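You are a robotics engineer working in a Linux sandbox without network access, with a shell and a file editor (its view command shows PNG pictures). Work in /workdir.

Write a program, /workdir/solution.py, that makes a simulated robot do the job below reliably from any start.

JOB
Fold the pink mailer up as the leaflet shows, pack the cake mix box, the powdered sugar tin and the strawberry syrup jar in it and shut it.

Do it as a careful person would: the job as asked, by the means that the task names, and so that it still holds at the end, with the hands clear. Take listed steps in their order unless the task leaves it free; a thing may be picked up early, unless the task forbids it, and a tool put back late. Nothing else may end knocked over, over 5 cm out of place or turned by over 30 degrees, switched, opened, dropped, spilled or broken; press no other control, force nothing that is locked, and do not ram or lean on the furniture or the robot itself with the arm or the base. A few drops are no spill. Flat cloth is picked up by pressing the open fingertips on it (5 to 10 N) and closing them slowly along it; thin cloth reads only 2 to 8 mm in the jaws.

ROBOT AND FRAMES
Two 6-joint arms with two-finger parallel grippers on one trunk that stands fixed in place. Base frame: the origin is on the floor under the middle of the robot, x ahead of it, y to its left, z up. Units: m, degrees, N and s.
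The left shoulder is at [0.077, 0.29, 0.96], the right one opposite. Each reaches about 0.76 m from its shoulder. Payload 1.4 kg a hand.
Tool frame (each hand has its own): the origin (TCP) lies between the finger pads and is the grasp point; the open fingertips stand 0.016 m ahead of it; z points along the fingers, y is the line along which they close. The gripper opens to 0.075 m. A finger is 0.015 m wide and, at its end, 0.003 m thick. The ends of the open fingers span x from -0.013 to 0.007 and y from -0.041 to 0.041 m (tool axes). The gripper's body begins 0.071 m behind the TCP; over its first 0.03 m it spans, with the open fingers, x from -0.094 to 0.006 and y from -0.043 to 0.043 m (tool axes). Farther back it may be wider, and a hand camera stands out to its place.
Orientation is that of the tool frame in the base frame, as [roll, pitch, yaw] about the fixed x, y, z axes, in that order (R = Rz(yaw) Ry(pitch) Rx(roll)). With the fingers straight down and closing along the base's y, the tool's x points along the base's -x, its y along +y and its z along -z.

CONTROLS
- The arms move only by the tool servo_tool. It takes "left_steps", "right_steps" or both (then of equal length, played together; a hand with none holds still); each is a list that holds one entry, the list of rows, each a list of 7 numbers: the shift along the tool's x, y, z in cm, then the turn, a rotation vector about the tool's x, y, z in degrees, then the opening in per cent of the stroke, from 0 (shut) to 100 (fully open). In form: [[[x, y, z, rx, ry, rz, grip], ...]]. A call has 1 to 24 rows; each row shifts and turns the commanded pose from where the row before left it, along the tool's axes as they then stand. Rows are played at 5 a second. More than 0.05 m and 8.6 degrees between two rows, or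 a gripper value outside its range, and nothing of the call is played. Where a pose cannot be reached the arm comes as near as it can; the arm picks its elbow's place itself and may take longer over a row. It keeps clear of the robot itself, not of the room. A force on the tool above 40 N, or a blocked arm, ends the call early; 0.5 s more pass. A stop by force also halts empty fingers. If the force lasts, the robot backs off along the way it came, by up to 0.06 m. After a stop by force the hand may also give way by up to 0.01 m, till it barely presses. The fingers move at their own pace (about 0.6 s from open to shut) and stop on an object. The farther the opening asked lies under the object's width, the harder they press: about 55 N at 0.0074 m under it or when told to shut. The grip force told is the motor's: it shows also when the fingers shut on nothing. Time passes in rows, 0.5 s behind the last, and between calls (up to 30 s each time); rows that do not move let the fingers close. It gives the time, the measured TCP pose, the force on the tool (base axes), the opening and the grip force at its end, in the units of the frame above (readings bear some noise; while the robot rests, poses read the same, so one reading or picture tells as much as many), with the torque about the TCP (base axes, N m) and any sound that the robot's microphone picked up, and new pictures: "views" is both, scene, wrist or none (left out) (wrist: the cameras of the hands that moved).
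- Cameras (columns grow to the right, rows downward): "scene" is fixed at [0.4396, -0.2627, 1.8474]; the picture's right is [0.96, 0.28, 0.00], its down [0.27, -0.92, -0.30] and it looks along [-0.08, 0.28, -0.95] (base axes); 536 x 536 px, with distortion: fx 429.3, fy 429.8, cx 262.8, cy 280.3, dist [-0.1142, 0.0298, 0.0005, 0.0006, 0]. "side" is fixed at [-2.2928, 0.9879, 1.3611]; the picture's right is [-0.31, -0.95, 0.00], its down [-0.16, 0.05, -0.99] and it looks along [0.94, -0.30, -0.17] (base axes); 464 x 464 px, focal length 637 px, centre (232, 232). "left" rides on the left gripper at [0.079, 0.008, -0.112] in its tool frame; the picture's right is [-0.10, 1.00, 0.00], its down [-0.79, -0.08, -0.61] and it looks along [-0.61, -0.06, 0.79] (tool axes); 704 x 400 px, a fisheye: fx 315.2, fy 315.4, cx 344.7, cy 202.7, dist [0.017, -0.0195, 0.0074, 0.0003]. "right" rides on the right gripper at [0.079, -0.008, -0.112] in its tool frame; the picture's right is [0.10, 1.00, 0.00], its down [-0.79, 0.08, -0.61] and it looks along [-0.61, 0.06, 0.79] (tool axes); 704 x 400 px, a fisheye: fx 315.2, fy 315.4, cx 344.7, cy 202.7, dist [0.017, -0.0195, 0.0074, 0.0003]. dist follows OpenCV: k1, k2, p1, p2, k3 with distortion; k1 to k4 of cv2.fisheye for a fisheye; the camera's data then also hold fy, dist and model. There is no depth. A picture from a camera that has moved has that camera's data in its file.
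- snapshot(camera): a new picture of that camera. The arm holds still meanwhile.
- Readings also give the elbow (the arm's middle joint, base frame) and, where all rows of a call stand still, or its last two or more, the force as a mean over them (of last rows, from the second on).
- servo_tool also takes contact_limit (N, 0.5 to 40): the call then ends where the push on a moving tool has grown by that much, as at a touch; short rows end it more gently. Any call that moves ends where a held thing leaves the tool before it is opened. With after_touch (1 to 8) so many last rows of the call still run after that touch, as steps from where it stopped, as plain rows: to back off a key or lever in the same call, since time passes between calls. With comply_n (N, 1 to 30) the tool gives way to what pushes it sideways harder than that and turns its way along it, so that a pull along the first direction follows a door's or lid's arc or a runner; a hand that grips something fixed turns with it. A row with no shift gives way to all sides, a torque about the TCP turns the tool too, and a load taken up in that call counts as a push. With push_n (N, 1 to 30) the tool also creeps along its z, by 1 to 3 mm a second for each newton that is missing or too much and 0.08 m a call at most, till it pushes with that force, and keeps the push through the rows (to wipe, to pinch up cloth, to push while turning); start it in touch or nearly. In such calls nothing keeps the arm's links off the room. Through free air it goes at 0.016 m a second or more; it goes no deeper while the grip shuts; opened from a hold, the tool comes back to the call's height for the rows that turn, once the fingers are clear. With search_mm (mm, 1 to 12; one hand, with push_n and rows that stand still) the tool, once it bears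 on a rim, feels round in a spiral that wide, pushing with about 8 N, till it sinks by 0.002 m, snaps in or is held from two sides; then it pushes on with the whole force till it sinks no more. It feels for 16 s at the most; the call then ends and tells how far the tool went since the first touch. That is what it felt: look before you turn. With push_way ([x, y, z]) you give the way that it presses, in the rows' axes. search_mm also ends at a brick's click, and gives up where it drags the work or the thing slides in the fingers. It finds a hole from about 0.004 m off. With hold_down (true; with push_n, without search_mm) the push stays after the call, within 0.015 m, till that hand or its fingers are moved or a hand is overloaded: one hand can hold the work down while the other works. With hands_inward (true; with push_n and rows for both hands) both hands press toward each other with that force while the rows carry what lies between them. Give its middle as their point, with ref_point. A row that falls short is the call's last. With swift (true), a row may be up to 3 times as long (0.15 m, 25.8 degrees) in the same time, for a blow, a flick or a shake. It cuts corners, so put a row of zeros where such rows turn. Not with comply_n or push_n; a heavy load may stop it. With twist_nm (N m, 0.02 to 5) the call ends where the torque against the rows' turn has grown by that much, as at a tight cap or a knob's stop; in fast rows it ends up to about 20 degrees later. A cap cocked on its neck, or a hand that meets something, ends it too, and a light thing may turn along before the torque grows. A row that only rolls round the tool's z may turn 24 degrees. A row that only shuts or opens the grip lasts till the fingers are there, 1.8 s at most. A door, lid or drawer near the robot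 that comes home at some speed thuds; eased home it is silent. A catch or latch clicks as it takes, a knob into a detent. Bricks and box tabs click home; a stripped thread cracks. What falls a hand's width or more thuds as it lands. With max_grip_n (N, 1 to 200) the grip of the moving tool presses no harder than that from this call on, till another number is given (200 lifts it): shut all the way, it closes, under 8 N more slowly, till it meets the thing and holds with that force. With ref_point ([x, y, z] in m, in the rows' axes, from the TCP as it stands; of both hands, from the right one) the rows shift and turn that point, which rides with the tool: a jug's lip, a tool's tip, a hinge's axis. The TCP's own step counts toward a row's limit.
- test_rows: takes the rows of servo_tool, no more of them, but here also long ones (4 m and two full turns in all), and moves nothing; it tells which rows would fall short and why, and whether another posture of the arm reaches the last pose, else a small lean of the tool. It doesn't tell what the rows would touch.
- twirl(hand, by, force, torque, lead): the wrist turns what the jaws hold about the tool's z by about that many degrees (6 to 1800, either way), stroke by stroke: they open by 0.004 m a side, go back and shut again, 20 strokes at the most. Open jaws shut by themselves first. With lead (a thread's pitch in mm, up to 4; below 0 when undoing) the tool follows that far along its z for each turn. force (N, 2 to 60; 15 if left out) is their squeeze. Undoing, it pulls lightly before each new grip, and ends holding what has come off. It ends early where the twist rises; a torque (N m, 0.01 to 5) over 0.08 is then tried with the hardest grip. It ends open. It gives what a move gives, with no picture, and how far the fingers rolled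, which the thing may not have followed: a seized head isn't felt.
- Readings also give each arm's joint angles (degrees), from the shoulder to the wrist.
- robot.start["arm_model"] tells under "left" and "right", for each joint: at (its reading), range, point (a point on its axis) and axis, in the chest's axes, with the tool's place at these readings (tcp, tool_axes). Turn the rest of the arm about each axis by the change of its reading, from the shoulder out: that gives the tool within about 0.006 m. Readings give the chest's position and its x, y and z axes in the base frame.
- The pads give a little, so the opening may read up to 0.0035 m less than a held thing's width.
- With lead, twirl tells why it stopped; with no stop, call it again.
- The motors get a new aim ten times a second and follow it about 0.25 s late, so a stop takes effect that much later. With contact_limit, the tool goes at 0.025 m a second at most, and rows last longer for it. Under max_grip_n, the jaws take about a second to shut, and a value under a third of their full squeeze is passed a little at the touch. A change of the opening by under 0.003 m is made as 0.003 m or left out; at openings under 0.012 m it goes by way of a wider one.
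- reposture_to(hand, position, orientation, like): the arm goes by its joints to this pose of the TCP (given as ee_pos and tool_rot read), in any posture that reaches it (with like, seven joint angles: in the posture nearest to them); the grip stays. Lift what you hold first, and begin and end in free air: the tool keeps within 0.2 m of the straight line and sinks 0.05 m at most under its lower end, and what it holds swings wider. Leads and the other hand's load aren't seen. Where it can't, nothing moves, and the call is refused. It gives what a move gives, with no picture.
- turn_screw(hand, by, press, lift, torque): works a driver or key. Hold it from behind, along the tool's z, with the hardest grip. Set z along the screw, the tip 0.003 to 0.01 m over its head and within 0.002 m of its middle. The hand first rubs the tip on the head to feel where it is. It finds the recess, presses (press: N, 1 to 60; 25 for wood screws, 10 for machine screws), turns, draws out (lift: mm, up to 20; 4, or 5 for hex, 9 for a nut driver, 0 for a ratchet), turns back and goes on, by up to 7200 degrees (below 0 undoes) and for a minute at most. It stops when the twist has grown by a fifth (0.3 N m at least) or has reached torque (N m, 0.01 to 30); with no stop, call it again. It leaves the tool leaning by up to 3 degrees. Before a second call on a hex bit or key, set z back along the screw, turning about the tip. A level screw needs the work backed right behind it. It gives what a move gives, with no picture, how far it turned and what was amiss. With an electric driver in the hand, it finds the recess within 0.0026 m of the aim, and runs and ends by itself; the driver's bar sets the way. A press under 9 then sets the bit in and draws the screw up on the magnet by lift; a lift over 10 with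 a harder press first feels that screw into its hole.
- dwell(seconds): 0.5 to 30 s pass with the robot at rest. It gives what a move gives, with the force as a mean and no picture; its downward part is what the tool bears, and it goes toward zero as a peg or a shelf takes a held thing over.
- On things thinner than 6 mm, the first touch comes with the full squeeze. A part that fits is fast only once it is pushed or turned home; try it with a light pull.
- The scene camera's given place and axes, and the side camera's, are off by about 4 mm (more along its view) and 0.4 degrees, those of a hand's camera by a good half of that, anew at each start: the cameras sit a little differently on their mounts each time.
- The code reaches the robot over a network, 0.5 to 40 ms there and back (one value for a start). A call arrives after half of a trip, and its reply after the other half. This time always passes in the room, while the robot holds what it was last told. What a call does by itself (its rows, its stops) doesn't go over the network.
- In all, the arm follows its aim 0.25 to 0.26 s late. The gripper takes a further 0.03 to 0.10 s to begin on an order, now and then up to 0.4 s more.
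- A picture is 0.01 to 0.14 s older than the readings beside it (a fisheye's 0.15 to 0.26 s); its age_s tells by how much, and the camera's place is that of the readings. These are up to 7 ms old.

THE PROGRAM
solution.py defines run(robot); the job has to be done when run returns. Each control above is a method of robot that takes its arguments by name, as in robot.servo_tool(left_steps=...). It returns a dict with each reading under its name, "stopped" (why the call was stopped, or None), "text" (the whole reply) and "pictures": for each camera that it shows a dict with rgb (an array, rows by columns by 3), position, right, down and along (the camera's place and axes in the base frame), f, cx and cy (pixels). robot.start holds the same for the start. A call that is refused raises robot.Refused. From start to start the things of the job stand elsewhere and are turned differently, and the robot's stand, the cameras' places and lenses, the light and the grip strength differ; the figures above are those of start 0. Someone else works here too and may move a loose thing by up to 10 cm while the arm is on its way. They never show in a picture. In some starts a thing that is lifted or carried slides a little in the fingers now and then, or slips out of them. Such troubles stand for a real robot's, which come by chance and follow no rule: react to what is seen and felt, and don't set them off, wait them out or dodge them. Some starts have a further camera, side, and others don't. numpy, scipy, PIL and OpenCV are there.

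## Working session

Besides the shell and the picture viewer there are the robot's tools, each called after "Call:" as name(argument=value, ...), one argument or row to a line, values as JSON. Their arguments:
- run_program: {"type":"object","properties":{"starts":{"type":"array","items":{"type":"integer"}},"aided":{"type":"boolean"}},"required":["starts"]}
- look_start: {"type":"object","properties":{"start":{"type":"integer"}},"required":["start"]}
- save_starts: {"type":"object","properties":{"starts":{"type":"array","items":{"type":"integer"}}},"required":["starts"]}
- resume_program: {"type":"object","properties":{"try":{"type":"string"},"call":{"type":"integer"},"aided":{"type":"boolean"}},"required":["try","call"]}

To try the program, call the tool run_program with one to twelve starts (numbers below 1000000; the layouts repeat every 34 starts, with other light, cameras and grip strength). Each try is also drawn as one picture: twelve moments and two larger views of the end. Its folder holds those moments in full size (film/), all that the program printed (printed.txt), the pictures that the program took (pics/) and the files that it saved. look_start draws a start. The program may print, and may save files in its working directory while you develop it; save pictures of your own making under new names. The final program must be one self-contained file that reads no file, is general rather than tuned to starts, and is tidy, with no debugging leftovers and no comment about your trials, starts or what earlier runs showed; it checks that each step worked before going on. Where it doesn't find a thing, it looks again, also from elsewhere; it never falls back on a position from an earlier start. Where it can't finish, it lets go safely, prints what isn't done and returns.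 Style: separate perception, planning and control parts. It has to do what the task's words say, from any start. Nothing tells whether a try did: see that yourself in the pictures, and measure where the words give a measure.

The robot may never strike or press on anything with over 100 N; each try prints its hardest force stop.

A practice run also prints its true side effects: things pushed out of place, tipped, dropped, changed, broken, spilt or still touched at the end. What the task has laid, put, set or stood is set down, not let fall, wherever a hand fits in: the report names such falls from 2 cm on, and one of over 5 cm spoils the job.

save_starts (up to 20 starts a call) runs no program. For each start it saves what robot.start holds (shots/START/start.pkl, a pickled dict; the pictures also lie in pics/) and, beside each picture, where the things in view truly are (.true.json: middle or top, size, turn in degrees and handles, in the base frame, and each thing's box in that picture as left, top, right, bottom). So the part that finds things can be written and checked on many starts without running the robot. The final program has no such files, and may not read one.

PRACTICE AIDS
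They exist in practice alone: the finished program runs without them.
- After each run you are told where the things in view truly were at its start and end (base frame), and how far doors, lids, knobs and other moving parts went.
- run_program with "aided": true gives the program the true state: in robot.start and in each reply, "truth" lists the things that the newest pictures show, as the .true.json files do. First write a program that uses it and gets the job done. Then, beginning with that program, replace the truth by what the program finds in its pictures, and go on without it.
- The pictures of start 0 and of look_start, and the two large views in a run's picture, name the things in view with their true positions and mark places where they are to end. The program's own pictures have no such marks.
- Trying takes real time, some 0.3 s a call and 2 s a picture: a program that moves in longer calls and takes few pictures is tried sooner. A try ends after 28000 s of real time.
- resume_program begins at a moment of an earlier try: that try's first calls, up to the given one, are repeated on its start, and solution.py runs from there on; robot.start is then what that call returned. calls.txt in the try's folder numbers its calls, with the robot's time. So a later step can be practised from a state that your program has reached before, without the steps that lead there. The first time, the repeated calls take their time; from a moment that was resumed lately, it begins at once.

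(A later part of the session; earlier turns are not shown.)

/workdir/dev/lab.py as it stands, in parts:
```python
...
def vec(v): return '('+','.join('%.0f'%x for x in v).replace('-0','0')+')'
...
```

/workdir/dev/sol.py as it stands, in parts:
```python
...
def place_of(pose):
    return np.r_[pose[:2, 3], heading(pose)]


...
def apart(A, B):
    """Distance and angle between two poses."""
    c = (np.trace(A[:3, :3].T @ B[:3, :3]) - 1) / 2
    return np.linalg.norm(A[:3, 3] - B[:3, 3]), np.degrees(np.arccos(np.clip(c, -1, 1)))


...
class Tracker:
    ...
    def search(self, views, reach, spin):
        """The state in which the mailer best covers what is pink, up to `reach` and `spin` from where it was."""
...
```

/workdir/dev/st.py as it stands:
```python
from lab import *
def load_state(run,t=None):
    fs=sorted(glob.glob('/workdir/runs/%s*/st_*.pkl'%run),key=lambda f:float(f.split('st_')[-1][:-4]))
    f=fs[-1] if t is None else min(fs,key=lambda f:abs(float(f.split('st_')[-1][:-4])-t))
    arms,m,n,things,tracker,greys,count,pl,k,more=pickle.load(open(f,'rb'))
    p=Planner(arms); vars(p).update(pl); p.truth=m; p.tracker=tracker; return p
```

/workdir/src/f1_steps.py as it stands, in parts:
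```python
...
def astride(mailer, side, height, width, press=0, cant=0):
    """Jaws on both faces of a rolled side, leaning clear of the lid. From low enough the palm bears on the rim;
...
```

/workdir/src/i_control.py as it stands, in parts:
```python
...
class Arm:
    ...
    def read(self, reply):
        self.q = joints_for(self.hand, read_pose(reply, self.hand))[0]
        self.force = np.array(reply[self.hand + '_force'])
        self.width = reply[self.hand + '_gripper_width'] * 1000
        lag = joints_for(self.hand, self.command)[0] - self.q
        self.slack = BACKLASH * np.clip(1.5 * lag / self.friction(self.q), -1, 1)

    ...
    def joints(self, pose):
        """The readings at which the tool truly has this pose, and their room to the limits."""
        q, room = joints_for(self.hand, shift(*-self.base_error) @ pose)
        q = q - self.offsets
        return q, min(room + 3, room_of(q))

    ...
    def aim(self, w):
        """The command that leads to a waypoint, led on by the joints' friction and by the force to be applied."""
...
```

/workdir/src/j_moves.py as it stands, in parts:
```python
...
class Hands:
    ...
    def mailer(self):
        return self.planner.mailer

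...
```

```bash
cd /workdir; awk '/^== 8 /,/^== 17/' runs/106_start319/log.txt | cut -c1-210 | head -120
```

```text
== 8 raise_back() t=502 call 471 cpu 104
  stand crank (350,220,-90) 0.10 
 -471  carryL 1.00 (0,-70,45) cam180 lean(0,-4)
   084  | M(349,230,-89)
 -496  crankL 0.38 (-107,102,44) cam-90 lean(0,15)
     gripped  L e(-1,-1,0) F(-1,-2,2) w2.2 g57 | l.baea=90
     cranked  L e(-8,6,-2) F(0,0,4) w2.2 g57 | M(403,240,-92) ba=58 l.baea=70
     eased  L e(-3,0,0) F(1,0,5) w2.6 g12 | 
     pin  L e(-3,-1,0) F(-1,2,9) w2.9 g12 | ba=61 l.baea=69
     pin  L e(-4,-6,-3) F(-1,1,10) w2.9 g11 | ba=74
     pin  L e(-4,-10,-8) F(0,3,5) w2.9 g11 | ba=86
     pin  L e(-4,-9,-7) F(-1,2,9) w2.6 g10 | ba=92 l.baea=71
     stop  L e(-3,-9,-7) F(0,1,8) w2.6 g10 | 
     held  L e(-4,-9,-7) F(0,2,8) w2.2 g57 | 
 -534   087  c(-13,3,-2) l.wi-3 | ba=87
559 s: done with raising the back wall, carry, crank, tilt_back
== 9 lock_side() t=559 call 539 cpu 120
 -539  rollR 0.83 (264,0,5) cam-101 lean(35,-32)
   088  | M(400,240,-91)
       x(-2,2)  R e(-1,5,2) F(2,0,0) w9.9 g0 | r.ou=31 r.ri=12 r.in=43
       x(-5,5)  R e(-2,5,5) F(3,-1,2) w30.1 g0 | r.ou=52 r.in=41
       x(-8,6)  R e(-2,3,3) F(2,-1,1) w40.0 g0 | r.ou=69 r.ri=8 r.in=35
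       x(3,0)  R e(8,-2,-13) F(-1,2,-1) w31.5 g0 | r.ou=43 r.ri=3 r.in=25
       x(6,0)  R e(2,0,-3) F(0,0,1) w31.5 g0 | 
       x(4,2)  R e(-2,1,2) F(3,-1,1) w45.1 g0 | r.ou=71
       x(1,8)  R e(-7,1,4) F(3,-1,1) w55.9 g0 | r.ou=88
       x(1,10)  R e(-2,1,0) F(2,-2,2) w58.7 g0 | r.ou=90 r.ri=10 r.in=37
       x(1,12)  R e(-1,1,0) F(3,-2,4) w55.9 g0 | r.ri=18 r.in=50
       x(1,11)  R e(0,1,1) F(2,-1,4) w48.2 g0 | r.ri=24 r.in=65
       x(2,10)  R e(1,1,-2) F(3,-1,4) w37.4 g1 | r.in=80
       x(9,9)  R e(2,0,-7) F(2,-1,3) w34.3 g0 | r.frea=89 r.ou=85 r.in=108
       x(14,10)  R e(-2,-2,-5) F(2,-1,3) w31.5 g0 | r.ou=88 r.ri=21 r.in=119
       x(16,12)  R e(-3,-2,-2) F(2,0,2) w31.5 g0 | r.in=125
       x(12,15)  R e(-4,-1,5) F(-1,-1,2) w31.5 g1 | r.ou=89 r.ri=19 r.in=129
       x(5,18)  R e(-5,0,6) F(-1,-1,2) w31.5 g0 | r.in=135
!! 595.3 row 8 (right hand): the held thing left the tool
     closed  R e(-3,4,6) F(-2,1,3) w13.0 g2 L e(-1,1,-1) F(-1,2,4) w2.2 g57 | r.ri=53 r.in=122
     pressed  R e(-4,-1,-9) F(-7,2,22) w12.3 g0 | r.ri=65 r.in=115 90.1/64.6/269.8
     pressed  R e(-4,-1,-10) F(-8,2,24) w15.0 g1 | r.ri=61 r.in=119 90.3/61.1/270.0
!! 620.0 row 17 (right hand): the arm was blocked
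620 s: roll broke off: stopped in row 17 (right hand): the arm was blocked; the commanded pose is now the measured one
!? 626.2 r (row 2: joint 4 at its end (1 is at the shoulder); short by 0.005 m and 3.0 degrees; 
REALIGN right True (8,5)
   090  d(8,-4,-1) li-3 r.frea+3 r.ou-3 l.baea-5 l.wi-3 | M(392,249,-96) r.ou=52 r.ri=35 r.in=75 l.baea=76
 -629  rollR 0.86 (143,0,86) cam-96 lean(20,-32)
   091  r.frea+3 l.baea-4 l.ou-8 l.wi-4 | 
       x(-4,6)  R e(-7,-2,6) F(4,0,2) w55.0 g0 | r.frea=119 r.ou=76 r.in=78
       x(-6,9)  R e(-3,-5,2) F(8,-1,6) w41.1 g41 | M(390,253,-97) r.frea=124 r.ou=84 r.ri=-16 r.in=128 l.frea=92 l.baea=78
       x(-17,18)  R e(-13,-10,11) F(9,-2,9) w41.4 g43 | M(390,261,-98) r.ri=-8 r.in=121 l.frea=97 l.baea=80
!! 651.2 row 2 (right hand): the arm was blocked
651 s: roll broke off: stopped in row 2 (right hand): the arm was blocked; the commanded pose is now the measured one
REALIGN right True (1,2)
   093  d(5,-8,0) fr-5 r.ou-30 l.frea-13 l.baea-11 l.ou-8 l.wi-6 | M(389,272,-99) fr=91 r.frea=92 r.ou=81 r.ri=4 r.in=75 l.frea=102 l.baea=83
 -661665 s: roll broke off: the hands do not reach there
   095  fr-5 r.ou-31 l.frea-13 l.baea-10 l.ou-8 l.wi-8 | 
 -667672 s: roll broke off: the hands do not reach there
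   097  fr-5 r.ou-31 l.frea-13 l.baea-10 l.ou-8 l.wi-11 | 
 -673681 s: roll broke off: the hands do not reach there
   099  fr-4 r.ou-32 r.wi-3 l.frea-13 l.baea-10 l.ou-8 l.wi-15 | 
 -679688 s: roll broke off: the hands do not reach there
   101  fr-3 r.ou-32 r.wi-3 l.frea-12 l.baea-10 l.ou-8 l.wi-17 | 
696 s: stopped rolling a side in: the tabs of a side do not click in
Not done: rolling a side in, packing the goods, folding a wing, shutting the lid
== 17 put_board_back() t=700 call 692 cpu 153
```

```bash
cd /workdir; grep -n "def " src/j_moves.py; sed -n '/def crank/,/def transfer/p' src/j_moves.py
```

```text
11:    def __init__(self, rig):
17:    def mailer(self):
20:    def go(self, goals, **options):
38:    def reach(self, paths):
47:    def watch(self, target, **wish):
52:    def glance(self, target, swing, pitch, far):
57:    def look(self, paths):
65:    def survey(self, *loose):
73:    def approach(self, planning, *args):
90:    def let_go(self, hand):
102:    def withdraw(self, hands=None):
113:    def slide(self, paths, press, pull):
131:    def catch_up(self, hand, most):
141:    def drag(self, target):
146:    def hover(self, plan, block):
162:    def shove(self, by):
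169:    def nudge(self, good, plan):
177:    def carry(self, target):
193:    def pinch_lift(self, name):
214:        def rolled(angle, force):
230:    def scoop(self, name, crush=0):
256:    def overfold(self, hand, force):
276:    def front_ear(self, side):
293:    def crank(self):
317:    def pin(self, hand, ways):
338:    def tilt_back(self, angle):
346:    def back_ear(self, side, last):
355:    def roll(self, side):
364:        def holding(w):
375:    def reseat(self, side):
381:    def seat(self, hand, side):
404:    def take_over(self, side):
416:    def grasp(self, hand, good, take):
430:    def transfer(self, good, plan):
436:        def due():
460:    def adjust(self, good):
472:    def resting(self, pose):
479:    def wing(self, side):
496:    def twist(self, plan):
523:    def shut(self):
540:    def press_home(self):
    def crank(self):
        """Raises the back wall by its ear, and keeps hold of it."""
        (hand, ways), = self.approach(crank_plan, crank_advance(self.planner)).items()
        M, arm = self.mailer.pose, self.arms[hand]
        self.move({hand: [ways[1]]})
        self.rig.settle([hand], 2)
        if self.rig.grip(hand, 0, hold=1) < 1.2:
            raise Trouble('the jaws missed the back ear')
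        self.note('gripped', M, hand)  # dev
        rise, press = ([replace(w, width=0) for w in part] for part in (ways[2:-5], ways[-5:]))
        self.move({hand: rise}, step=14)
        self.note('cranked', M, hand, truth=1)  # dev
        self.eyes.pushed(15, 5, 3, rise[-1].carry @ M)
        self.eyes.expect({'back': 25}, 12)
        drift = shift(*(apply(arm.pose(), tip()) - apply(arm.goal.pose, tip()))[:2])
        press = [replace(w, pose=drift @ w.pose) for w in press]
        last = self.pin(hand, press)
        self.note('stop', M, hand, truth=1)  # dev
        self.rig.grip(hand, 0, hold=2)
        self.note('held', M, hand, truth=1)  # dev
        self.planner.keeper = hand
        self.eyes.pushed(10, 4, 1, drift @ last.carry @ M)
        self.eyes.expect(last.angles, 5)

    def pin(self, hand, ways):
        """Takes a back ear down the waypoints while it pivots in a light grip; gives the one that is reached.
        An ear that lags cocks the jaws. The hand then goes back a little, and pulls harder till the ear runs again."""
        arm, M, k = self.arms[hand], self.mailer.pose, 0
        for squeeze, more in PIN_TRIES:
            self.move({hand: [ways[k].pressing(M, (0, -1, -6))]})
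            self.rig.grip(hand, 0, squeeze, hold=2)
            self.note('eased', M, hand, truth=1)  # dev
            for k in range(k + 1, len(ways)):
                self.move({hand: [replace(ways[k], force=ways[k].force - M[:3, :3] @ (0, more, more / 3))]}, step=5, hold=2)
                self.note('pin', M, hand, truth=1)  # dev
                if arm.miss()[2] < -5:
                    break
                more *= arm.miss()[2] < 4
            else:
                self.move({hand: ways[-1:]}, hold=3)
                return ways[-1]
            k = max(k - 2, 0)
        self.move({hand: [ways[k].pressing(M, (0, -1, -6))]}, step=5)
        return ways[k]

    def tilt_back(self, angle):
        """Turns the hand that holds a back ear till the back wall stands at this angle."""
        hand, M = self.planner.keeper, self.mailer.pose
        pose = M @ about(rx(angle - self.mailer.angle('back')), (0, 66.5, CARD / 2)) @ inverse(M) @ self.arms[hand].pose()
        self.move({hand: [Way(pose).pressing(M, (0, 0, -8), apply(inverse(pose) @ M, (apply(inverse(M), pose[:3, 3])[0], 25, 0)))]}, step=6)
        self.eyes.pushed(3, 1)
        self.eyes.expect({'back': angle}, 4)

    def back_ear(self, side, last):
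        """Bends a back ear that stands out too far inward again."""
        (hand, ways), = self.approach(back_ear_plan, side, last).items()
        M = self.mailer.pose
        self.move({hand: ways[1:]}, step=12, hold=2)
        self.note('bent', M, hand, truth=1)  # dev
        self.move({hand: [w.moved(M) for w in ways[:2:-1]] + [ways[3].moved(M, y=-30, z=50)]}, step=20)
        self.eyes.expect({('back ear', side): 86}, 6)

    def roll(self, side):
        """Rolls a side over its ears while the other hand holds the mailer down."""
        (hand, ways), = self.approach(roll_plan, side).items()
        M, holder = self.mailer.pose, self.planner.keeper
        self.move({hand: [ways[1]]})
        self.rig.settle([hand], 2)
        hold = self.arms[holder].goal
        hold = replace(hold, at=apply(inverse(hold.pose) @ M, (-side * 85, 20, 0)))

        def holding(w):
            return {holder: [replace(hold, force=np.r_[-0.5 * w.force[:2], -14])]}

        self.move({hand: ways[2:5], **holding(ways[4])}, step=8, max_grip_n=200)
        self.eyes.expect({('outer', side): 60, ('inner', side): 60}, 25)
        self.rig.steer(hand, ways[5:-2], holding, side * M[:3, 0], step=8)
        lowered = ways[-3].moved(M, z=ways[-2].pose[2, 3] - ways[-3].pose[2, 3])
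        self.move({hand: [lowered, ways[-2]], holder: [hold.pressing(M, (0, 0, -8))]}, step=4, hold=3)
        self.note('closed', M, hand, holder, truth=1)  # dev
        self.seat(hand, side)

    def reseat(self, side):
        """Goes astride a side that is rolled but not locked, and seats it."""
        (hand, ways), = self.approach(seat_plan, side).items()
        self.move({hand: [ways[1]]}, step=10, hold=1, contact_limit=12)
        self.seat(hand, side)

    def seat(self, hand, side):
        """Feels where a rolled side stands, pushes its tabs out over their slots, and presses on its rim till both click."""
        arm, clicks = self.arms[hand], self.rig.clicks
        if abs(arm.miss()[2]) > 22 or not 6 < self.rig.grip(hand, 0, 35) < 16:
            raise Trouble('the side is not between the jaws')
        off = apply(inverse(self.mailer.pose) @ arm.pose(), tip())[0] - side * 104.5
        self.eyes.pushed(5, 2, 1, self.mailer.pose @ shift(off))
        self.eyes.expect({('outer', side): 90, ('rim', side): 70, ('inner', side): 108}, 4)
        self.rig.grip(hand, 15)
        for cant, force in ((9, 27), (11.5, 29), (13.5, 30), (7, 32), (15.5, 31), (4, 33)):
            rest, *ways = [astride(self.mailer, side, height, 15, n, part * cant)
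                           for height, n, part in ((17, 0, 0), (15, 5, 0.7), (14, 10, 1), (14, 20, 1), (15, force, 0.8))]
            self.move({hand: [rest]}, step=5)
            try:
                self.move({hand: ways}, step=5, hold=1)
            except Barred:
                pass
            self.note('pressed', self.mailer.pose, hand, truth=2)  # dev
            self.move({hand: [ways[0], rest]})
            if self.rig.clicks - clicks >= 2:
                break
        self.move({hand: [astride(self.mailer, side, 25, 30)]})

    def take_over(self, side):
        """A hand takes hold of a rolled side, and the other one lets go."""
        hand, holder = HANDS[side > 0], self.planner.keeper
        if apart(self.arms[hand].pose(), astride(self.mailer, side, 25, 13).pose)[0] > 15:
            self.move({hand: self.approach(seat_plan, side)[hand][1:]}, step=10)
        self.move({hand: [astride(self.mailer, side, 25, 13)]})
        if self.rig.grip(hand, 0) < 5:
            raise Trouble('the jaws missed the side')
        if holder:
            self.let_go(holder)
        self.planner.keeper = hand

    def grasp(self, hand, good, take):
        """Lowers open jaws round a good, once they stand well over it, and shuts them. Gives the width that they reach."""
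        level = np.eye(4)
        for height, within in ((32, 2.5), (12, 3), (0, 2)):
            self.move({hand: [take.moved(level, z=height)]}, step=8, hold=1)
            if self.arms[hand].miss()[2] < -11 and height < 30:
                raise Trouble(f'a finger came down on the {good.name}')
            self.rig.settle([hand], within)
        held = self.rig.grip(hand, 0, 14)
        self.note('taken', good.pose, hand)  # dev
        if abs(held - good.size[0]) > 8:
            raise Trouble(f'the jaws missed the {good.name}')
        return held

    def transfer(self, good, plan):
```

```bash
cd /workdir; awk '/^== 9 /,/^== 10/' runs/106_start326/log.txt | cut -c1-190; for s in 315 328; do awk '/^== 8 /,/rollL|x\(/' runs/106_start$s/log.txt | cut -c1-200 | tail -12; done
```

```text
== 9 lock_side() t=708 call 680 cpu 133
 -680  rollR 0.75 (264,0,5) cam-101 lean(35,-32)
   118  l.baea-4 | 
       x(-2,0)  R e(0,-2,2) F(2,0,0) w15.5 g0 | r.ou=33 r.ri=11 r.in=40 l.baea=70
       x(-3,2)  R e(-2,-3,2) F(2,0,0) w30.2 g0 | r.ou=52
       x(-5,6)  R e(-4,-2,2) F(1,-2,-1) w40.1 g0 | r.ou=70 r.ri=8 r.in=34
       x(2,0)  R e(8,-1,-7) F(0,1,0) w31.1 g0 | r.ou=44 r.ri=3 r.in=24
       x(6,0)  R e(3,-4,-4) F(0,0,0) w31.1 g0 | 
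       x(9,0)  R e(0,-6,-4) F(1,0,-2) w44.8 g0 | r.ou=70
       x(7,7)  R e(-6,-4,3) F(2,-3,1) w55.6 g0 | r.ou=88
       x(7,8)  R e(-2,-4,0) F(2,-2,2) w58.5 g0 | r.baea=90 r.ou=90 r.ri=9 r.in=35
       x(6,7)  R e(1,-4,1) F(3,-3,3) w55.4 g0 | r.ri=17 r.in=46
       x(5,5)  R e(2,-4,2) F(1,-1,4) w48.4 g0 | r.ri=29 r.in=54
       x(5,4)  R e(1,-4,0) F(2,-2,5) w37.4 g0 | r.ri=42
       x(10,3)  R e(0,-5,-5) F(2,-1,3) w34.6 g0 | r.ou=86 r.ri=69
       x(16,5)  R e(-2,-7,-5) F(1,-2,3) w31.7 g0 | r.frea=89 r.ri=83
       x(19,8)  R e(-4,-7,-3) F(0,-2,3) w31.7 g0 | r.ou=88 r.ri=90
       x(13,10)  R e(-3,-3,5) F(0,0,2) w31.7 g1 | r.ri=95
       x(3,12)  R e(-2,2,10) F(-1,-1,4) w31.7 g1 | r.ri=98 r.in=56
     closed  R e(-4,6,11) F(0,1,2) w16.7 g32 L e(-4,-1,-1) F(1,1,5) w2.2 g54 | r.ri=80 r.in=89
744 s: roll broke off: the side is not between the jaws
   120  r.frea+3 l.ou-4 | r.ou=50 r.ri=52 r.in=49
 -748  rollR 0.98 (142,0,88) cam-96 lean(20,-32)
   121  r.frea+3 l.ou-3 l.wi-3 | 
       x(-2,6)  R e(-6,-2,3) F(2,-2,2) w56.0 g0 | r.frea=102 r.ou=74 r.ri=59 r.in=54 l.baea=69
       x(-2,6)  R e(0,-1,0) F(2,-2,3) w34.9 g2 | r.frea=117 r.ou=88 r.ri=53 r.in=62
       x(-11,8)  R e(-2,-2,9) F(3,-4,9) w32.9 g6 | r.ri=46 r.in=70
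779 s: roll broke off: a hand is caught on something
   123  l.ou-4 l.in+6 l.wi-4 | fr=91 r.frea=92 r.ou=50 r.ri=52 r.in=49
 -783  rollR 0.90 (143,0,88) cam-96 lean(20,-32)
   124  li-3 l.ou-4 l.in+7 l.wi-3 | 
       x(-4,2)  R e(-2,-3,4) F(4,-4,5) w56.2 g0 | r.frea=96 r.baea=88 r.ou=71 r.ri=56 r.in=58
       x(-5,2)  R e(1,-8,1) F(8,-3,7) w41.8 g41 | M(401,175,-77) r.frea=105 r.ou=78 r.ri=-8 r.in=124 l.baea=72
       x(-14,8)  R e(-7,-9,8) F(9,-3,11) w41.0 g50 | M(401,180,-78) r.frea=110 r.ou=80 r.ri=-6
!! 811.5 row 2 (right hand): the arm was blocked
812 s: roll broke off: stopped in row 2 (right hand): the arm was blocked; the commanded pose is now the measured one
REALIGN right True (4,3)
   126  li-3 l.baea-8 l.ou-5 l.in+9 l.wi-3 | M(399,188,-79) r.frea=92 r.ou=50 r.ri=22 r.in=71 l.baea=76 l.ou=0
 -813  rollR 0.88 (149,-12,92) cam-96 lean(20,-32)
   127  li-3 l.baea-7 l.ou-4 l.in+9 l.wi-3 | 
       x(3,4)  R e(-4,-6,-3) F(2,-1,1) w56.2 g0 | r.ou=73 r.ri=33 r.in=83
!! 843.6 row 5 (right hand): the held thing left the tool
       x(16,2)  R e(2,-9,-12) F(-1,0,1) w34.0 g0 | r.frea=89 r.ou=86 r.ri=36 r.in=100
       x(28,2)  R e(-1,-13,-11) F(2,-2,2) w31.1 g0 | r.ou=88 r.ri=44 r.in=102
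       x(35,2)  R e(1,-10,-6) F(1,-2,2) w30.4 g0 | r.ri=47 r.in=106
       x(30,2)  R e(0,-4,4) F(2,-3,1) w30.4 g1 | M(403,187,-77) l.baea=74
       x(20,1)  R e(1,2,9) F(3,-3,1) w31.0 g1 | r.ri=49 r.in=107
     closed  R e(-2,4,6) F(-1,2,0) w14.0 g2 L e(-4,-1,-2) F(0,-2,10) w2.2 g55 | r.ou=90 r.ri=58 r.in=117
     pressed  R e(-2,-2,-6) F(-6,0,22) w14.9 g1 | M(404,191,-76) r.ri=78 r.in=102 89.8/78.5/270.1
     pressed  R e(-2,-5,-6) F(-6,-1,26) w15.3 g7 | r.ri=75 r.in=105 90.0/74.8/270.2
!! 867.7 row 5 (right hand): the held thing left the tool
     pressed  R e(0,-4,-7) F(-8,0,27) w15.8 g12 | r.baea=90 90.3/76.1/270.4
!! 877.1 row 7 (right hand): the held thing left the tool
    882.9 serv heard: click, click
     pressed  R e(4,-4,-9) F(-5,2,27) w14.9 g2 | M(405,185,-77) r.ri=95 r.in=86 89.7/94.6/270.0
887 s: done with rolling a side in, roll, roll, roll, roll
== 10 lock_side() t=887 call 876 cpu 172
 -504   076  c(-18,7,-5) l.baea-4 | ba=87
511 s: done with raising the back wall, carry, crank, tilt_back
== 9 lock_side() t=511 call 509 cpu 89
 -509  rollR 0.98 (264,0,6) cam-101 lean(35,-32)
   077  l.baea-4 | 
!! 517.3 row 5 (right hand): the force on the tool passed its limit at 40 N (the readings are from after the stop)
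517 s: roll broke off: stopped in row 5 (right hand): the force on the tool passed its limit at 40 N (the readings are from after the stop); the commanded pose is now the measured one
REALIGN right True (6,2)
   079  r.ou+3 l.baea-5 | r.in=19
 -527  rollR 0.95 (263,0,10) cam-101 lean(35,-32)
   080  l.baea-5 | 
       x(-3,1)  R e(-1,3,4) F(2,0,-2) w9.6 g0 | M(388,214,-95) r.ou=34 r.ri=12 r.in=41
     held  L e(-2,-9,-10) F(-1,3,8) w2.1 g52 | 
 -402   060  c(-13,2,-2) d(-8,-1,0) | ba=87
407 s: done with raising the back wall, crank, tilt_back
== 9 lock_side() t=407 call 407 cpu 68
 -407  rollR 0.80 (267,0,4) cam-101 lean(35,-32)
!! 413.1 row 4 (right hand): the force on the tool passed its limit at 47 N (the readings are from after the stop)
413 s: roll broke off: stopped in row 4 (right hand): the force on the tool passed its limit at 47 N (the readings are from after the stop); the commanded pose is now the measured one
REALIGN right True (5,2)
   063  r.ou+3 l.wi-3 | M(406,155,-102) r.ri=1 r.in=21
 -425  rollR 0.69 (262,0,12) cam-101 lean(35,-32)
   064  l.wi-3 | 
       x(-2,2)  R e(-1,2,3) F(2,-1,-1) w9.7 g0 | r.ou=34 r.ri=12 r.in=42
```

```bash
cd /workdir; sed -n 95,306p src/i_control.py
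```

```text
        self.sense, self.goal = sense, w
        torques = self.torques(q, w)
        lead = sense * (self.friction(q, torques) + BACKLASH) + SAG + self.trim + torques / STIFFNESS
        return forward(self.hand, np.clip(q + lead, LOW, HIGH))

    def rows(self, target, count):
        """So many rows that take the command to the target."""
        opening = 0 if self.holding else np.clip(self.goal.width / OPEN * 100, 0, 100)
        poses = [blend(self.command, target, t) for t in np.linspace(0, 1, count + 1)]
        steps = [inverse(a) @ b for a, b in zip(poses, poses[1:])]
        self.command = target
        return [[round(float(v), 5) for v in (*step[:3, 3] / 10, *turn_vector(step[:3, :3]), opening)] for step in steps]

    def miss(self):
        """By how much the goal's working point is missed."""
        return apply(self.goal.pose, self.goal.at) - apply(self.pose(), self.goal.at)

    def busy(self):
        """Whether it holds or presses on something."""
        return self.holding or self.goal.force.any()

    def give(self, direction):
        """By how many mm the working point gives way in a direction for each newton."""
        J = jacobian(self.hand, self.q)
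        lever = (J[:3].T + np.cross(J[3:].T, self.goal.pose[:3, :3] @ self.goal.at)) @ direction
        return lever / STIFFNESS @ lever

    def lean_into_error(self):
        """Sets the lead of each joint that stands off its goal so that the next row takes it there."""
        error = self.joints(self.goal.pose)[0] - (self.q - self.slack)
        off = np.abs(error) > np.radians([.12, .12, .15, .25, .25, .4])
        short = off & (error * self.sense > 0.9 * np.abs(error))
        self.trim[short] += np.clip(0.8 * error[short], -.015, .015)
        self.trim[off & ~short] = 0
        self.sense[off] = np.sign(error[off])

    def memory(self):
        return self.command, self.goal, self.sense.copy(), self.trim.copy()

    def recall(self, memory):
        self.command, self.goal, self.sense, self.trim = memory

    def restart(self, command):
        """Goes on from where the arm is, after a move that was not played to its end."""
        self.command, self.sense, self.trim = command, np.zeros(6), np.zeros(6)
        self.goal = Way(self.pose(), self.goal.width)


class Rig:
    """Moves the arms along waypoints."""

    def __init__(self, robot):
        self.robot = robot
        self.reply = robot.start
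        self.arms = {hand: Arm(hand, self.reply) for hand in HANDS}
        self.clicks = 0

    def move(self, paths, step=15, hold=0, carrying=False, **options):
        """Plays paths (hand -> waypoints) together, in rows of `step` mm, then `hold` rows at rest. Rows that the
        arms could not follow are never sent: the path gives way a little there, or else the move ends before them."""
        ways = {hand: w + w[-1:] * hold for hand, w in self._divide(paths, step).items()}
        done, count, dodges = 0, len(next(iter(ways.values()))), 0
        while done < count:
            before = {hand: self.arms[hand].memory() for hand in ways}
            steps, served = self._rows(ways, done, count)
            short = re.findall(r'(?m)^(left|right).*?\(row (\d+): (.*)', self._call('test_rows', **steps)['text'])
            if short:
                for hand, memory in before.items():
                    self.arms[hand].recall(memory)
                hand, row, cause = min(short, key=lambda s: int(s[1]))
                k, dodges = served[int(row) - 1], dodges + 1
                if dodges > MAX_DODGES:
                    count = k - 1
                else:
                    away = shift(*DODGE * self._escape(hand, {h: w[k] for h, w in ways.items()}, cause))
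                    ways[hand][k:] = [replace(w, pose=away @ w.pose) for w in ways[hand][k:]]
                continue
            try:
                self._take(self._call('servo_tool', **steps, **options), paths)
                done = served[-1] + 1
            except self.robot.Refused as refusal:
                for hand, memory in before.items():
                    self.arms[hand].recall(memory)
                raise Barred(str(refusal)) from refusal
            except Stopped as stop:
                # Card that springs off a finger is told like a lost load.
                let_go = re.search(r'row (\d+).*left the tool', str(stop))
                if carrying or not let_go:
                    raise
                done = served[np.clip(int(let_go[1]) - 1, 0, len(served) - 1)]
        if dodges > MAX_DODGES:
            raise Barred('a pose is out of reach')

    def _escape(self, hand, goals, cause):
        """The direction in which a hand's goal gains the most of the room that it lacks."""
        w, other = goals[hand], self.arms[OTHER[hand]]
        beside = [Stance(other, goals.get(other.hand, other.goal))]

        def room(by):
            stance = Stance(self.arms[hand], replace(w, pose=shift(*by) @ w.pose))
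            return arms_gap([stance], beside) if 'other arm' in cause else stance.body_room() if 'body' in cause else stance.room

        return unit(np.array([room(by) - room(-by) for by in 4 * np.eye(3)]))

    def _call(self, control, **arguments):
        reply = getattr(self.robot, control)(**arguments)
        self.clicks += sum(line.count('click') for line in reply['text'].splitlines() if line.startswith('heard'))
        return reply

    def _rows(self, ways, first, count):
        """The rows of one call from waypoint `first` on, and the waypoint that each row serves."""
        rows, served = {hand: [] for hand in ways}, []
        for k in range(first, count):
            if len(served) > MAX_ROWS - 4:
                break
            aims = {hand: self.arms[hand].aim(path[k]) for hand, path in ways.items()}
            parts = int(max(max(np.divide(apart(self.arms[hand].command, aim), ROW)) for hand, aim in aims.items())) + 1
            for hand, aim in aims.items():
                rows[hand] += self.arms[hand].rows(aim, parts)
            served += [k] * parts
        return {hand + '_steps': [r] for hand, r in rows.items()}, served

    def steer(self, hand, ways, beside, back, most=3.5, **options):
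        """Takes a hand that works against card through the waypoints one by one. By up to `most` N it makes up for
        the height that it misses, and is held `back` if it runs ahead. `beside` gives the other hand's path for each waypoint."""
        arm, axes, extra = self.arms[hand], np.array([(0, 0, 1), back]), np.zeros(2)
        for w in ways:
            self.move({hand: [replace(w, force=w.force + extra @ axes)], **beside(w)}, **options)
            miss = arm.miss()
            if miss[2] < -14 or np.linalg.norm(miss) > 28:
                raise Trouble('a hand is caught on something')
            extra = np.clip(extra + [0.6 * miss @ axis / arm.give(axis) for axis in axes], (-most, 0), most)
            self.trace(hand, 10 * extra)  # dev

    def _divide(self, paths, step):
        paths = {hand: [self.arms[hand].goal] + list(ways) for hand, ways in paths.items()}
        count = max(map(len, paths.values()))
        paths = {hand: ways + ways[-1:] * (count - len(ways)) for hand, ways in paths.items()}
        progress = [0]
        for k in range(count - 1):
            spans = [(*apart(w[k].pose, w[k + 1].pose), np.linalg.norm(w[k].force - w[k + 1].force)) for w in paths.values()]
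            progress.append(progress[-1] + max((np.array(spans) / (step, min(0.3 * step, 6.5), 3)).max(), 1e-3))
        marks = np.linspace(0, progress[-1], int(np.ceil(progress[-1])) + 1)[1:]
        places = [(min(int(p), count - 2), p) for p in np.interp(marks, progress, range(count))]
        return {hand: [blend_ways(w[k], w[k + 1], p - k) for k, p in places] for hand, w in paths.items()}

    def _take(self, reply, hands):
        self.reply = reply
        for arm in self.arms.values():
            arm.read(reply)
        if reply['stopped'] or 'short' in reply['text']:
            for hand in hands:
                self.arms[hand].restart(read_pose(reply, hand))
                self.arms[hand].astray = True
            raise Stopped(reply['stopped']) if reply['stopped'] else Short('a pose could not be reached')

    def realign(self, hand):
        """In free air, tells an arm its command outright, if a stop has left it in doubt or the arm is far off its goal."""
        arm = self.arms[hand]
        if arm.astray or max(np.divide(apart(arm.pose(), arm.goal.pose), (15, 4))) > 1:
            print('REALIGN', hand, arm.astray, vec(apart(arm.pose(), arm.goal.pose)))  # dev
            try:
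                turned = Rotation.from_matrix(arm.command[:3, :3]).as_euler('xyz', degrees=True)
                reply = self._call('reposture_to', hand=hand, position=(arm.command[:3, 3] / 1000).tolist(), orientation=turned.tolist(),
                                   like=list(self.reply[hand + '_joint angles']))
            except self.robot.Refused:
                return
            arm.astray = False
            self._take(reply, [hand])

    def wait(self):
        self._take(self._call('dwell', seconds=0.5), ())

    def picture(self, hand):
        return self._call('snapshot', camera=hand)['pictures'][hand]

    def settle(self, hands, within=1.5, tries=3):
        """Works off what friction leaves between the hands and their goals."""
        for _ in range(tries):
            off = [hand for hand in hands if np.linalg.norm(self.arms[hand].miss()) > within]
            if not off:
                return
            for hand in off:
                self.arms[hand].lean_into_error()
            self.move({hand: [self.arms[hand].goal] for hand in off}, hold=1)

    def relax(self, hand):
        """Takes the force off a hand, and then tells it to stay just where it is."""
        arm = self.arms[hand]
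        if arm.goal.force.any():
            self.move({hand: [arm.goal.moved(arm.goal.pose)]})
        arm.restart(arm.command)
        self.move({hand: [arm.goal]})

    def grip(self, hand, width, force=200, hold=0):
        """Sets the jaws and leaves the arm as it is; gives the width that they reach. They open only on an arm that does not press."""
        arm = self.arms[hand]
        if width and arm.holding and (arm.goal.force.any() or apart(arm.command, read_pose(self.reply, hand))[1] > 2.2):
            self.relax(hand)
        arm.holding, arm.goal = width == 0, replace(arm.goal, width=width)
        arm.load, arm.weight = np.zeros((0, 3)), 0.0
        try:
            self.move({hand: [arm.goal]}, hold=hold, max_grip_n=force)
        except Stopped:
            self.move({hand: [arm.goal]}, hold=hold, max_grip_n=force)
        for _ in range(3):
            if self.reply[hand + '_grip_force'] > 0.5 * min(force, 40) or abs(arm.width - width) < 2.5:
                break
            self.move({hand: [arm.goal]}, hold=1)
        if arm.holding:
            arm.goal = replace(arm.goal, width=arm.width)
        return arm.width
```

```bash
cd /workdir; for d in runs/096_* runs/105_* runs/106_*; do awk -v n=$(basename $d) '/rollR|rollL|reseat/{printf "\n%s %s ",n,substr($2,1,5)} /closed /{for(i=1;i<=NF;i++) if($i~/^w[0-9]/){printf "[%s %s %s] ",$3,$i,$(i+1);break}} /pressed .*\/.*\//{split($NF,a,"/"); printf "%.0f ",a[2]} /heard: click/{printf "c"} /roll broke|reseat broke/{printf "BROKE %s", substr($0,index($0,"off:")+4,45)}' $d/log.txt; done | awk 'NF>6 || /BROKE/' | cut -c1-150; echo; grep -n "" runs/106_start328/calls.txt | sed -n 405,420p | cut -c1-220
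```

```text
096_start247 rollR [e(-7,1,6) w13.7 g7] 69 c88 
096_start263 rollR [e(-7,7,8) w14.6 g14] 69 c80 
096_start272 rollR [e(-5,2,4) w12.9 g0] 70 cBROKE  stopped in row 16 (right hand): the arm was 
096_start277 rollR [e(-7,5,6) w13.5 g5] 70 79 c
096_start277 rollL [e(3,3,3) w12.9 g0] 69 c94 
096_start282 rollR [e(-8,6,4) w12.0 g4] 68 61 61 c81 
096_start282 rollL [e(8,10,7) w14.1 g10] 69 69 c82 
096_start284 rollR [e(-7,2,8) w16.4 g28] BROKE  the side is not between the jaws
096_start287 rollL BROKE  stopped in row 4 (left hand): the force on t
096_start287 rollL [e(2,0,1) w14.1 g0] 69 c80 BROKE  a pose could not be reachedBROKE  the hands do not reach there
096_start288 rollR [e(-3,4,6) w12.9 g2] 79 c
096_start288 rollL [e(9,4,6) w14.3 g11] 69 69 c80 
096_start290 rollR [e(-6,-1,6) w12.2 g4] 62 60 61 c91 
096_start292 rollL [e(2,3,3) w13.9 g1] 69 69 c81 
096_start293 rollR [e(-4,9,8) w14.2 g12] 70 c84 
105_start312 rollR [e(-5,1,6) w13.2 g0] 69 c80 
105_start313 rollR [e(-4,5,10) w13.5 g2] 60 60 61 c92 
105_start314 rollR [e(-8,3,7) w14.1 g19] 69 c80 
105_start316 rollR [e(-6,4,8) w13.9 g11] 70 c88 
105_start317 rollR [e(-4,5,8) w12.8 g1] 72 64 64 c94 
105_start318 rollR [e(-8,9,13) w13.3 g4] BROKE  the side is not between the jaws
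105_start318 rollR BROKE  a hand is caught on something
105_start318 rollR BROKE  a hand is caught on something
105_start318 rollR BROKE  stopped in row 2 (right hand): the arm was b
105_start318 rollR BROKE  a hand is caught on somethingBROKE  the hands do not reach there
105_start320 rollR [e(-6,1,5) w13.9 g12] 69 c87 
105_start320 rollL [e(8,8,7) w15.4 g20] 69 69 c91 
105_start321 rollL [e(7,9,14) w17.3 g30] BROKE  the side is not between the jaws
105_start321 rollL BROKE  a hand is caught on something
105_start321 rollR [e(-13,4,4) w14.0 g6] 70 c80 
105_start323 rollR [e(-6,6,8) w15.1 g21] 69 c82 
105_start323 rollL [e(3,4,3) w13.0 g0] 70 69 c80 
106_start315 rollR BROKE  stopped in row 5 (right hand): the force on 
106_start315 rollR [e(-4,2,4) w14.4 g11] 69 c80 
106_start319 rollR [e(-3,4,6) w13.0 g2] 65 61 BROKE  stopped in row 17 (right hand): the arm was 
106_start319 rollR BROKE  stopped in row 2 (right hand): the arm was bBROKE  the hands do not reach thereBROKE  the hands do not reach thereBROKE  the
106_start321 rollL [e(6,3,5) w13.8 g6] 69 c80 
106_start321 rollR [e(-6,7,5) w15.5 g20] 69 69 c80 
106_start324 rollL [e(4,4,3) w13.8 g1] 69 69 c92 
106_start325 rollR [e(-7,6,8) w14.6 g9] 69 c80 
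106_start326 rollR [e(-4,6,11) w16.7 g32] BROKE  the side is not between the jaws
106_start326 rollR BROKE  a hand is caught on something
106_start326 rollR BROKE  stopped in row 2 (right hand): the arm was b
106_start326 rollR [e(-2,4,6) w14.0 g2] 78 75 76 c95 
106_start327 rollR [e(-4,5,7) w13.2 g2] 69 c80 
106_start328 rollR BROKE  stopped in row 4 (right hand): the force on 
106_start328 rollR [e(-5,2,6) w14.4 g11] 69 c81 
106_start329 rollR [e(-6,2,4) w14.4 g1] 69 c94 
106_start330 rollR [e(-5,6,5) w13.8 g10] 69 c80 

405:405 405.3 s servo_tool
406:406 405.4 s test_rows
407:407 406.7 s servo_tool
408:408 406.7 s snapshot
409:409 407.6 s test_rows
410:410 411.2 s servo_tool
411:411 411.2 s snapshot
412:412 411.4 s test_rows
413:413 413.1 s servo_tool
414:414 413.1 s test_rows
415:415 413.8 s servo_tool
416:416 413.8 s test_rows
417:417 414.7 s servo_tool
418:418 414.8 s test_rows
419:419 416.2 s servo_tool
420:420 416.2 s test_rows
```

```bash
cd /workdir; sed -n 1,95p src/i_control.py; cat > /tmp/t6.py <<'EOF'
import sys; sys.path.insert(0,'/workdir/dev')
from st import *
import re
for run in ('106_start319','096_start272','105_start317','105_start313','096_start290','096_start282','106_start326'):
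    txt=open('/workdir/runs/%s/log.txt'%run).read(); t=float(re.search(r'== 9 .* t=(\d+)',txt)[1])
    p=load_state(run,t); arm=p.arms['right']; o=[]
    for cant,force in ((9, 27), (11.5, 29), (13.5, 30), (7, 32)):
        w0=astride(p.mailer,1,17,15); arm.aim(w0)
        w=astride(p.mailer,1,15,15,force,0.8*cant); q0=arm.joints(w.pose)[0]; c=arm.aim(w); q1=arm.joints(c)[0]
        o.append('%s %s'%(vec(apart(c,w.pose)),vec(np.degrees(q1-q0))))
    print(run,vec(place_of(p.mailer.pose)),*o,sep=' | ')
EOF
OMP_NUM_THREADS=1 python3 /tmp/t6.py
```

```text
# ---------------------------------------------------------------------------------------------
# Control
# ---------------------------------------------------------------------------------------------

STIFFNESS = np.array([80, 80, 80, 10, 10, 10.]) * 1000      # N mm for each radian
BACKLASH = np.radians([.2, .12, .07, .08, .15, .04])
FRICTION = np.radians([.39, .5, .4, .85, .72, .8])
SAG = np.radians([0, -.15, -.2, 0, 0, 0])
MAX_ROWS, ROW = 24, (49, 8.5)
MAX_DODGES, DODGE = 4, 4        # so often a path may give way to the robot's own body, by so many mm


class Stopped(Trouble):
    """A move ended before its last row."""


class Barred(Stopped):
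    """A move was ended before a row that the arms could not have followed."""


class Short(Stopped):
    """A move ended with a row that the arms did not follow."""


def read_pose(reply, hand):
    R = Rotation.from_euler('xyz', reply[hand + '_tool_rot'], degrees=True).as_matrix()
    return frame(R, np.array(reply[hand + '_ee_pos']) * 1000)


class Arm:
    """One arm: its readings, what it was last told, and the errors between readings and truth."""

    def __init__(self, hand, reply):
        self.hand = hand
        self.errors = np.zeros(15)          # joint offsets, shift of the base, shift and turn of the camera
        self.command = read_pose(reply, hand)
        self.sense = np.zeros(6)            # the way in which each joint last moved
        self.trim = np.zeros(6)
        self.holding = False                # while it is, the jaws are told to shut
        self.load = np.zeros((0, 3))        # points on what it carries, in the tool frame
        self.weight = 0.0
        self.astray = False                 # whether the robot's command may differ from `command`
        self.read(reply)
        self.goal = Way(self.pose(), self.width)

    @property
    def offsets(self):
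        return self.errors[:6]

    @property
    def base_error(self):
        return self.errors[6:9]

    def read(self, reply):
        self.q = joints_for(self.hand, read_pose(reply, self.hand))[0]
        self.force = np.array(reply[self.hand + '_force'])
        self.width = reply[self.hand + '_gripper_width'] * 1000
        lag = joints_for(self.hand, self.command)[0] - self.q
        self.slack = BACKLASH * np.clip(1.5 * lag / self.friction(self.q), -1, 1)

    def pose_at(self, q, errors=None):
        errors = self.errors if errors is None else errors
        return shift(*errors[6:9]) @ forward(self.hand, q + errors[:6])

    def pose(self):
        """Where the tool truly is."""
        return self.pose_at(self.q - self.slack)

    def recalibrate(self, errors):
        """Takes on a new estimate of the errors; the arm's goal stays where it truly is."""
        q = self.joints(self.goal.pose)[0]
        self.errors = errors.copy()
        self.goal = replace(self.goal, pose=self.pose_at(q))

    def joints(self, pose):
        """The readings at which the tool truly has this pose, and their room to the limits."""
        q, room = joints_for(self.hand, shift(*-self.base_error) @ pose)
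        q = q - self.offsets
        return q, min(room + 3, room_of(q))

    def friction(self, q, torques=0.0):
        """How far each joint trails its command; that grows with the load that it bears."""
        return FRICTION + 0.13 * np.abs(weight_torques(self.hand, q) - torques) / STIFFNESS

    def torques(self, q, w):
        """What the joints must add to press as the waypoint asks and to bear the load."""
        force = w.force + (0, 0, self.weight)
        return jacobian(self.hand, q + self.offsets).T @ np.r_[force, np.cross(w.pose[:3, :3] @ w.at, w.force)]

    def aim(self, w):
        """The command that leads to a waypoint, led on by the joints' friction and by the force to be applied."""
        q = self.joints(w.pose)[0]
        sense = np.clip(self.sense + (q - self.joints(self.goal.pose)[0]) / np.radians(.15), -1, 1)
        self.trim[sense * self.sense <= 0] = 0
        self.sense, self.goal = sense, w
106_start319 | (400,232,-92) | (136,20) (0,10,4,7,2,1) | (146,22) (0,11,5,7,2,1) | (150,23) (0,11,5,7,2,1) | (160,23) (0,12,5,7,2,2)
096_start272 | (371,166,-91) | (124,24) (-1,9,4,9,-1,-3) | (132,25) (-1,10,4,10,-1,-3) | (136,26) (-2,10,4,10,-1,-3) | (142,26) (-1,10,4,10,-1,-3)
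105_start317 | (403,209,-77) | (147,24) (0,10,4,11,0,0) | (158,26) (-1,11,4,11,0,0) | (163,27) (-1,12,4,12,0,0) | (172,28) (0,12,4,12,1,0)
105_start313 | (407,166,-73) | (140,22) (0,9,5,9,2,2) | (151,24) (0,9,6,9,2,2) | (156,25) (-1,10,6,10,1,2) | (165,25) (0,10,6,10,2,2)
096_start290 | (397,215,-101) | (118,19) (2,9,5,4,-1,-1) | (127,20) (2,9,6,5,0,-1) | (130,21) (1,10,6,5,0,-1) | (139,21) (2,11,6,4,0,0)
096_start282 | (397,123,-92) | (99,14) (1,7,4,4,-1,4) | (108,16) (1,8,5,5,-1,4) | (112,17) (1,8,5,5,-1,4) | (117,17) (1,9,5,5,-1,4)
106_start326 | (406,176,-74) | (151,26) (-2,10,3,13,0,1) | (161,28) (-2,11,3,14,0,1) | (166,29) (-3,11,4,14,0,1) | (174,29) (-2,12,4,14,0,1)
```

```bash
cd /workdir; awk '/^== 11 /,/^== 14/' runs/106_start327/log.txt | cut -c1-200; sed -n '/def transfer/,/def wing/p' src/j_moves.py
```

```text
== 11 pack() t=556 call 589 cpu 86
   find board 073r 0.48 (625,-237,-36,0) d(-7,-4)
   find cake 073r 0.82 (558,-183,148,12) d(-6,0)
   find tin 073r 0.74 (621,-247,-36,12) d(-7,1)
   find jar 073r 0.90 (698,-271,-36,12) d(-14,2)
   find cake 074r 0.82 (565,-180,148,8) d(1,3)
 -597  packR cake 1.00 (262,180,23) cam-31 lean(22,-13) || (-32,7,14) cam-90 lean(0,-26)
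   find cake 075r 0.77 (573,-165,148,8) d(9,18)
     taken  R e(-1,-1,-2) F(-1,-1,-1) w52.0 g14 | ba=89
     put  R e(-2,1,12) F(2,-5,13) w52.0 g14 | 
   find cake 078r 1.41 (387,136,88,3) d(-1,3)
 -648600 s: adjust broke off: the hands do not reach there
   find cake 080r 1.42 (387,136,88,3) d(-1,3)
 -652602 s: adjust broke off: the hands do not reach there
   081  l.wi-3 | 
   find cake 082r 1.39 (388,136,88,3) d(0,3)
604 s: done with packing the goods, transfer, adjust, adjust
== 12 pack() t=604 call 656 cpu 91
   find tin 083r 0.79 (631,-244,-36,6) d(3,4)
 -660  packR tin 1.00 (336,248,23) cam-134 lean(-27,-27) || (32,36,14) cam-90 lean(0,-38)
   find tin 084r 0.76 (625,-243,-36,7) d(-3,5)
     taken  R e(0,0,2) F(0,1,1) w54.0 g12 | 
   085  r.wi-4 | 
     put  R e(-1,4,2) F(1,-1,1) w54.0 g12 | 
   086  r.wi-4 l.wi-3 | 
   find tin 087r 0.81 (431,60,9,3) d(-1,5)
644 s: done with packing the goods, transfer
== 13 pack() t=644 call 709 cpu 94
   find jar 088r 0.94 (729,-268,-36,6) d(17,5)
 -713  fetchR jar 0.85 (357,348,39) cam-105 lean(-13,-48) || (268,197,39) cam-76 lean(12,-48)
   find jar 089r 0.89 (720,-272,-36,5) d(8,1)
     taken  R e(1,1,-2) F(-1,-1,3) w44.4 g17 | 
     put  R e(-1,2,2) F(-1,0,1) w44.4 g17 | 
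   find jar 090r 0.90 (577,-181,-7,2) d(1,3)
 -761  packR jar 0.95 (271,190,38) cam-86 lean(2,-21) || (37,-21,29) cam-90 lean(0,-21)
   find jar 091r 0.89 (577,-182,-7,7) d(1,2)
     taken  R e(-1,-1,0) F(-4,-1,0) w44.0 g16 | 
   092  r.wi-4 l.wi-3 | 
     put  R e(0,1,1) F(-1,0,-1) w44.0 g16 | 
   093  r.wi-4 l.wi-3 | 
   find jar 094r 1.54 (369,55,-11,3) d(-2,5)
714 s: done with packing the goods, transfer, transfer
== 14 fold(('wing', 1),) t=714 call 804 cpu 97
    def transfer(self, good, plan):
        """Carries a good as planned."""
        hand, (_, take, *planned) = self.hover(plan, good)
        arm, level, held = self.arms[hand], np.eye(4), self.grasp(hand, good, take)
        slip, grasp = inverse(take.pose) @ arm.pose(), inverse(take.pose) @ good.pose

        def due():
            return [replace(w, pose=w.pose @ slip, width=held) for w in plan.ways(self.mailer)[hand][2:]]

        self.planner.blocks.remove(good)
        try:
            arm.weight = WEIGHT[good.name]
            self.move({hand: [replace(take.moved(level, z=45), width=held)]}, carrying=True)
            arm.load = apply(inverse(take.pose), good.corners())
            self.go({hand: due()[0]}, carrying=True)
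            if plan.options[0].make is pack_ways:
                self.eyes.follow([self.eyes.view(hand)], reach=90)
            above, lower, put = due()
            self.move({hand: [above, lower]}, hold=1, carrying=True)
            self.rig.settle([hand], 2)
            self.move({hand: [put.moved(level, z=5)]}, step=8, hold=1, carrying=True)
            self.rig.settle([hand], 2)
            self.move({hand: [put.moved(level, z=-1)]}, step=3, hold=1, carrying=True)
            self.note('put', self.mailer.pose, hand)  # dev
        finally:
            good.pose = self.resting(arm.pose() @ inverse(slip) @ grasp)
            self.planner.blocks.append(good)
        self.rig.grip(hand, planned[-1].width)
        self.move({hand: [replace(w, width=arm.goal.width) for w in (lower, above)]})

    def adjust(self, good):
        """Takes a good that stands in the box, and slides it to its place."""
        (hand, (_, lower, take, end, *away)), = self.approach(adjust_plan, good).items()
        self.move({hand: [lower]})
        held, start = self.grasp(hand, good, take), self.arms[hand].pose()
        self.move({hand: [replace(w, width=held).moved(np.eye(4), z=2) for w in (take, end)]}, step=5, hold=1)
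        self.rig.settle([hand], 2)
        self.move({hand: [replace(end, width=held)]}, hold=1)
        good.pose = self.resting(self.arms[hand].pose() @ inverse(start) @ good.pose)
        self.rig.grip(hand, end.width)
        self.move({hand: away})

    def resting(self, pose):
        """The pose of a good once it stands on what is under it."""
        board, place = self.planner.block('board'), pose[:3, 3]
        height = (board.size[2] if outside(apply(inverse(board.pose), place), board.edges) < 0 else
                  CARD if outside(apply(inverse(self.mailer.pose), place), EDGES[0]) < 0 else 0)
        return poses_of([place_of(pose)], TABLE + height)[0]

    def wing(self, side):
```

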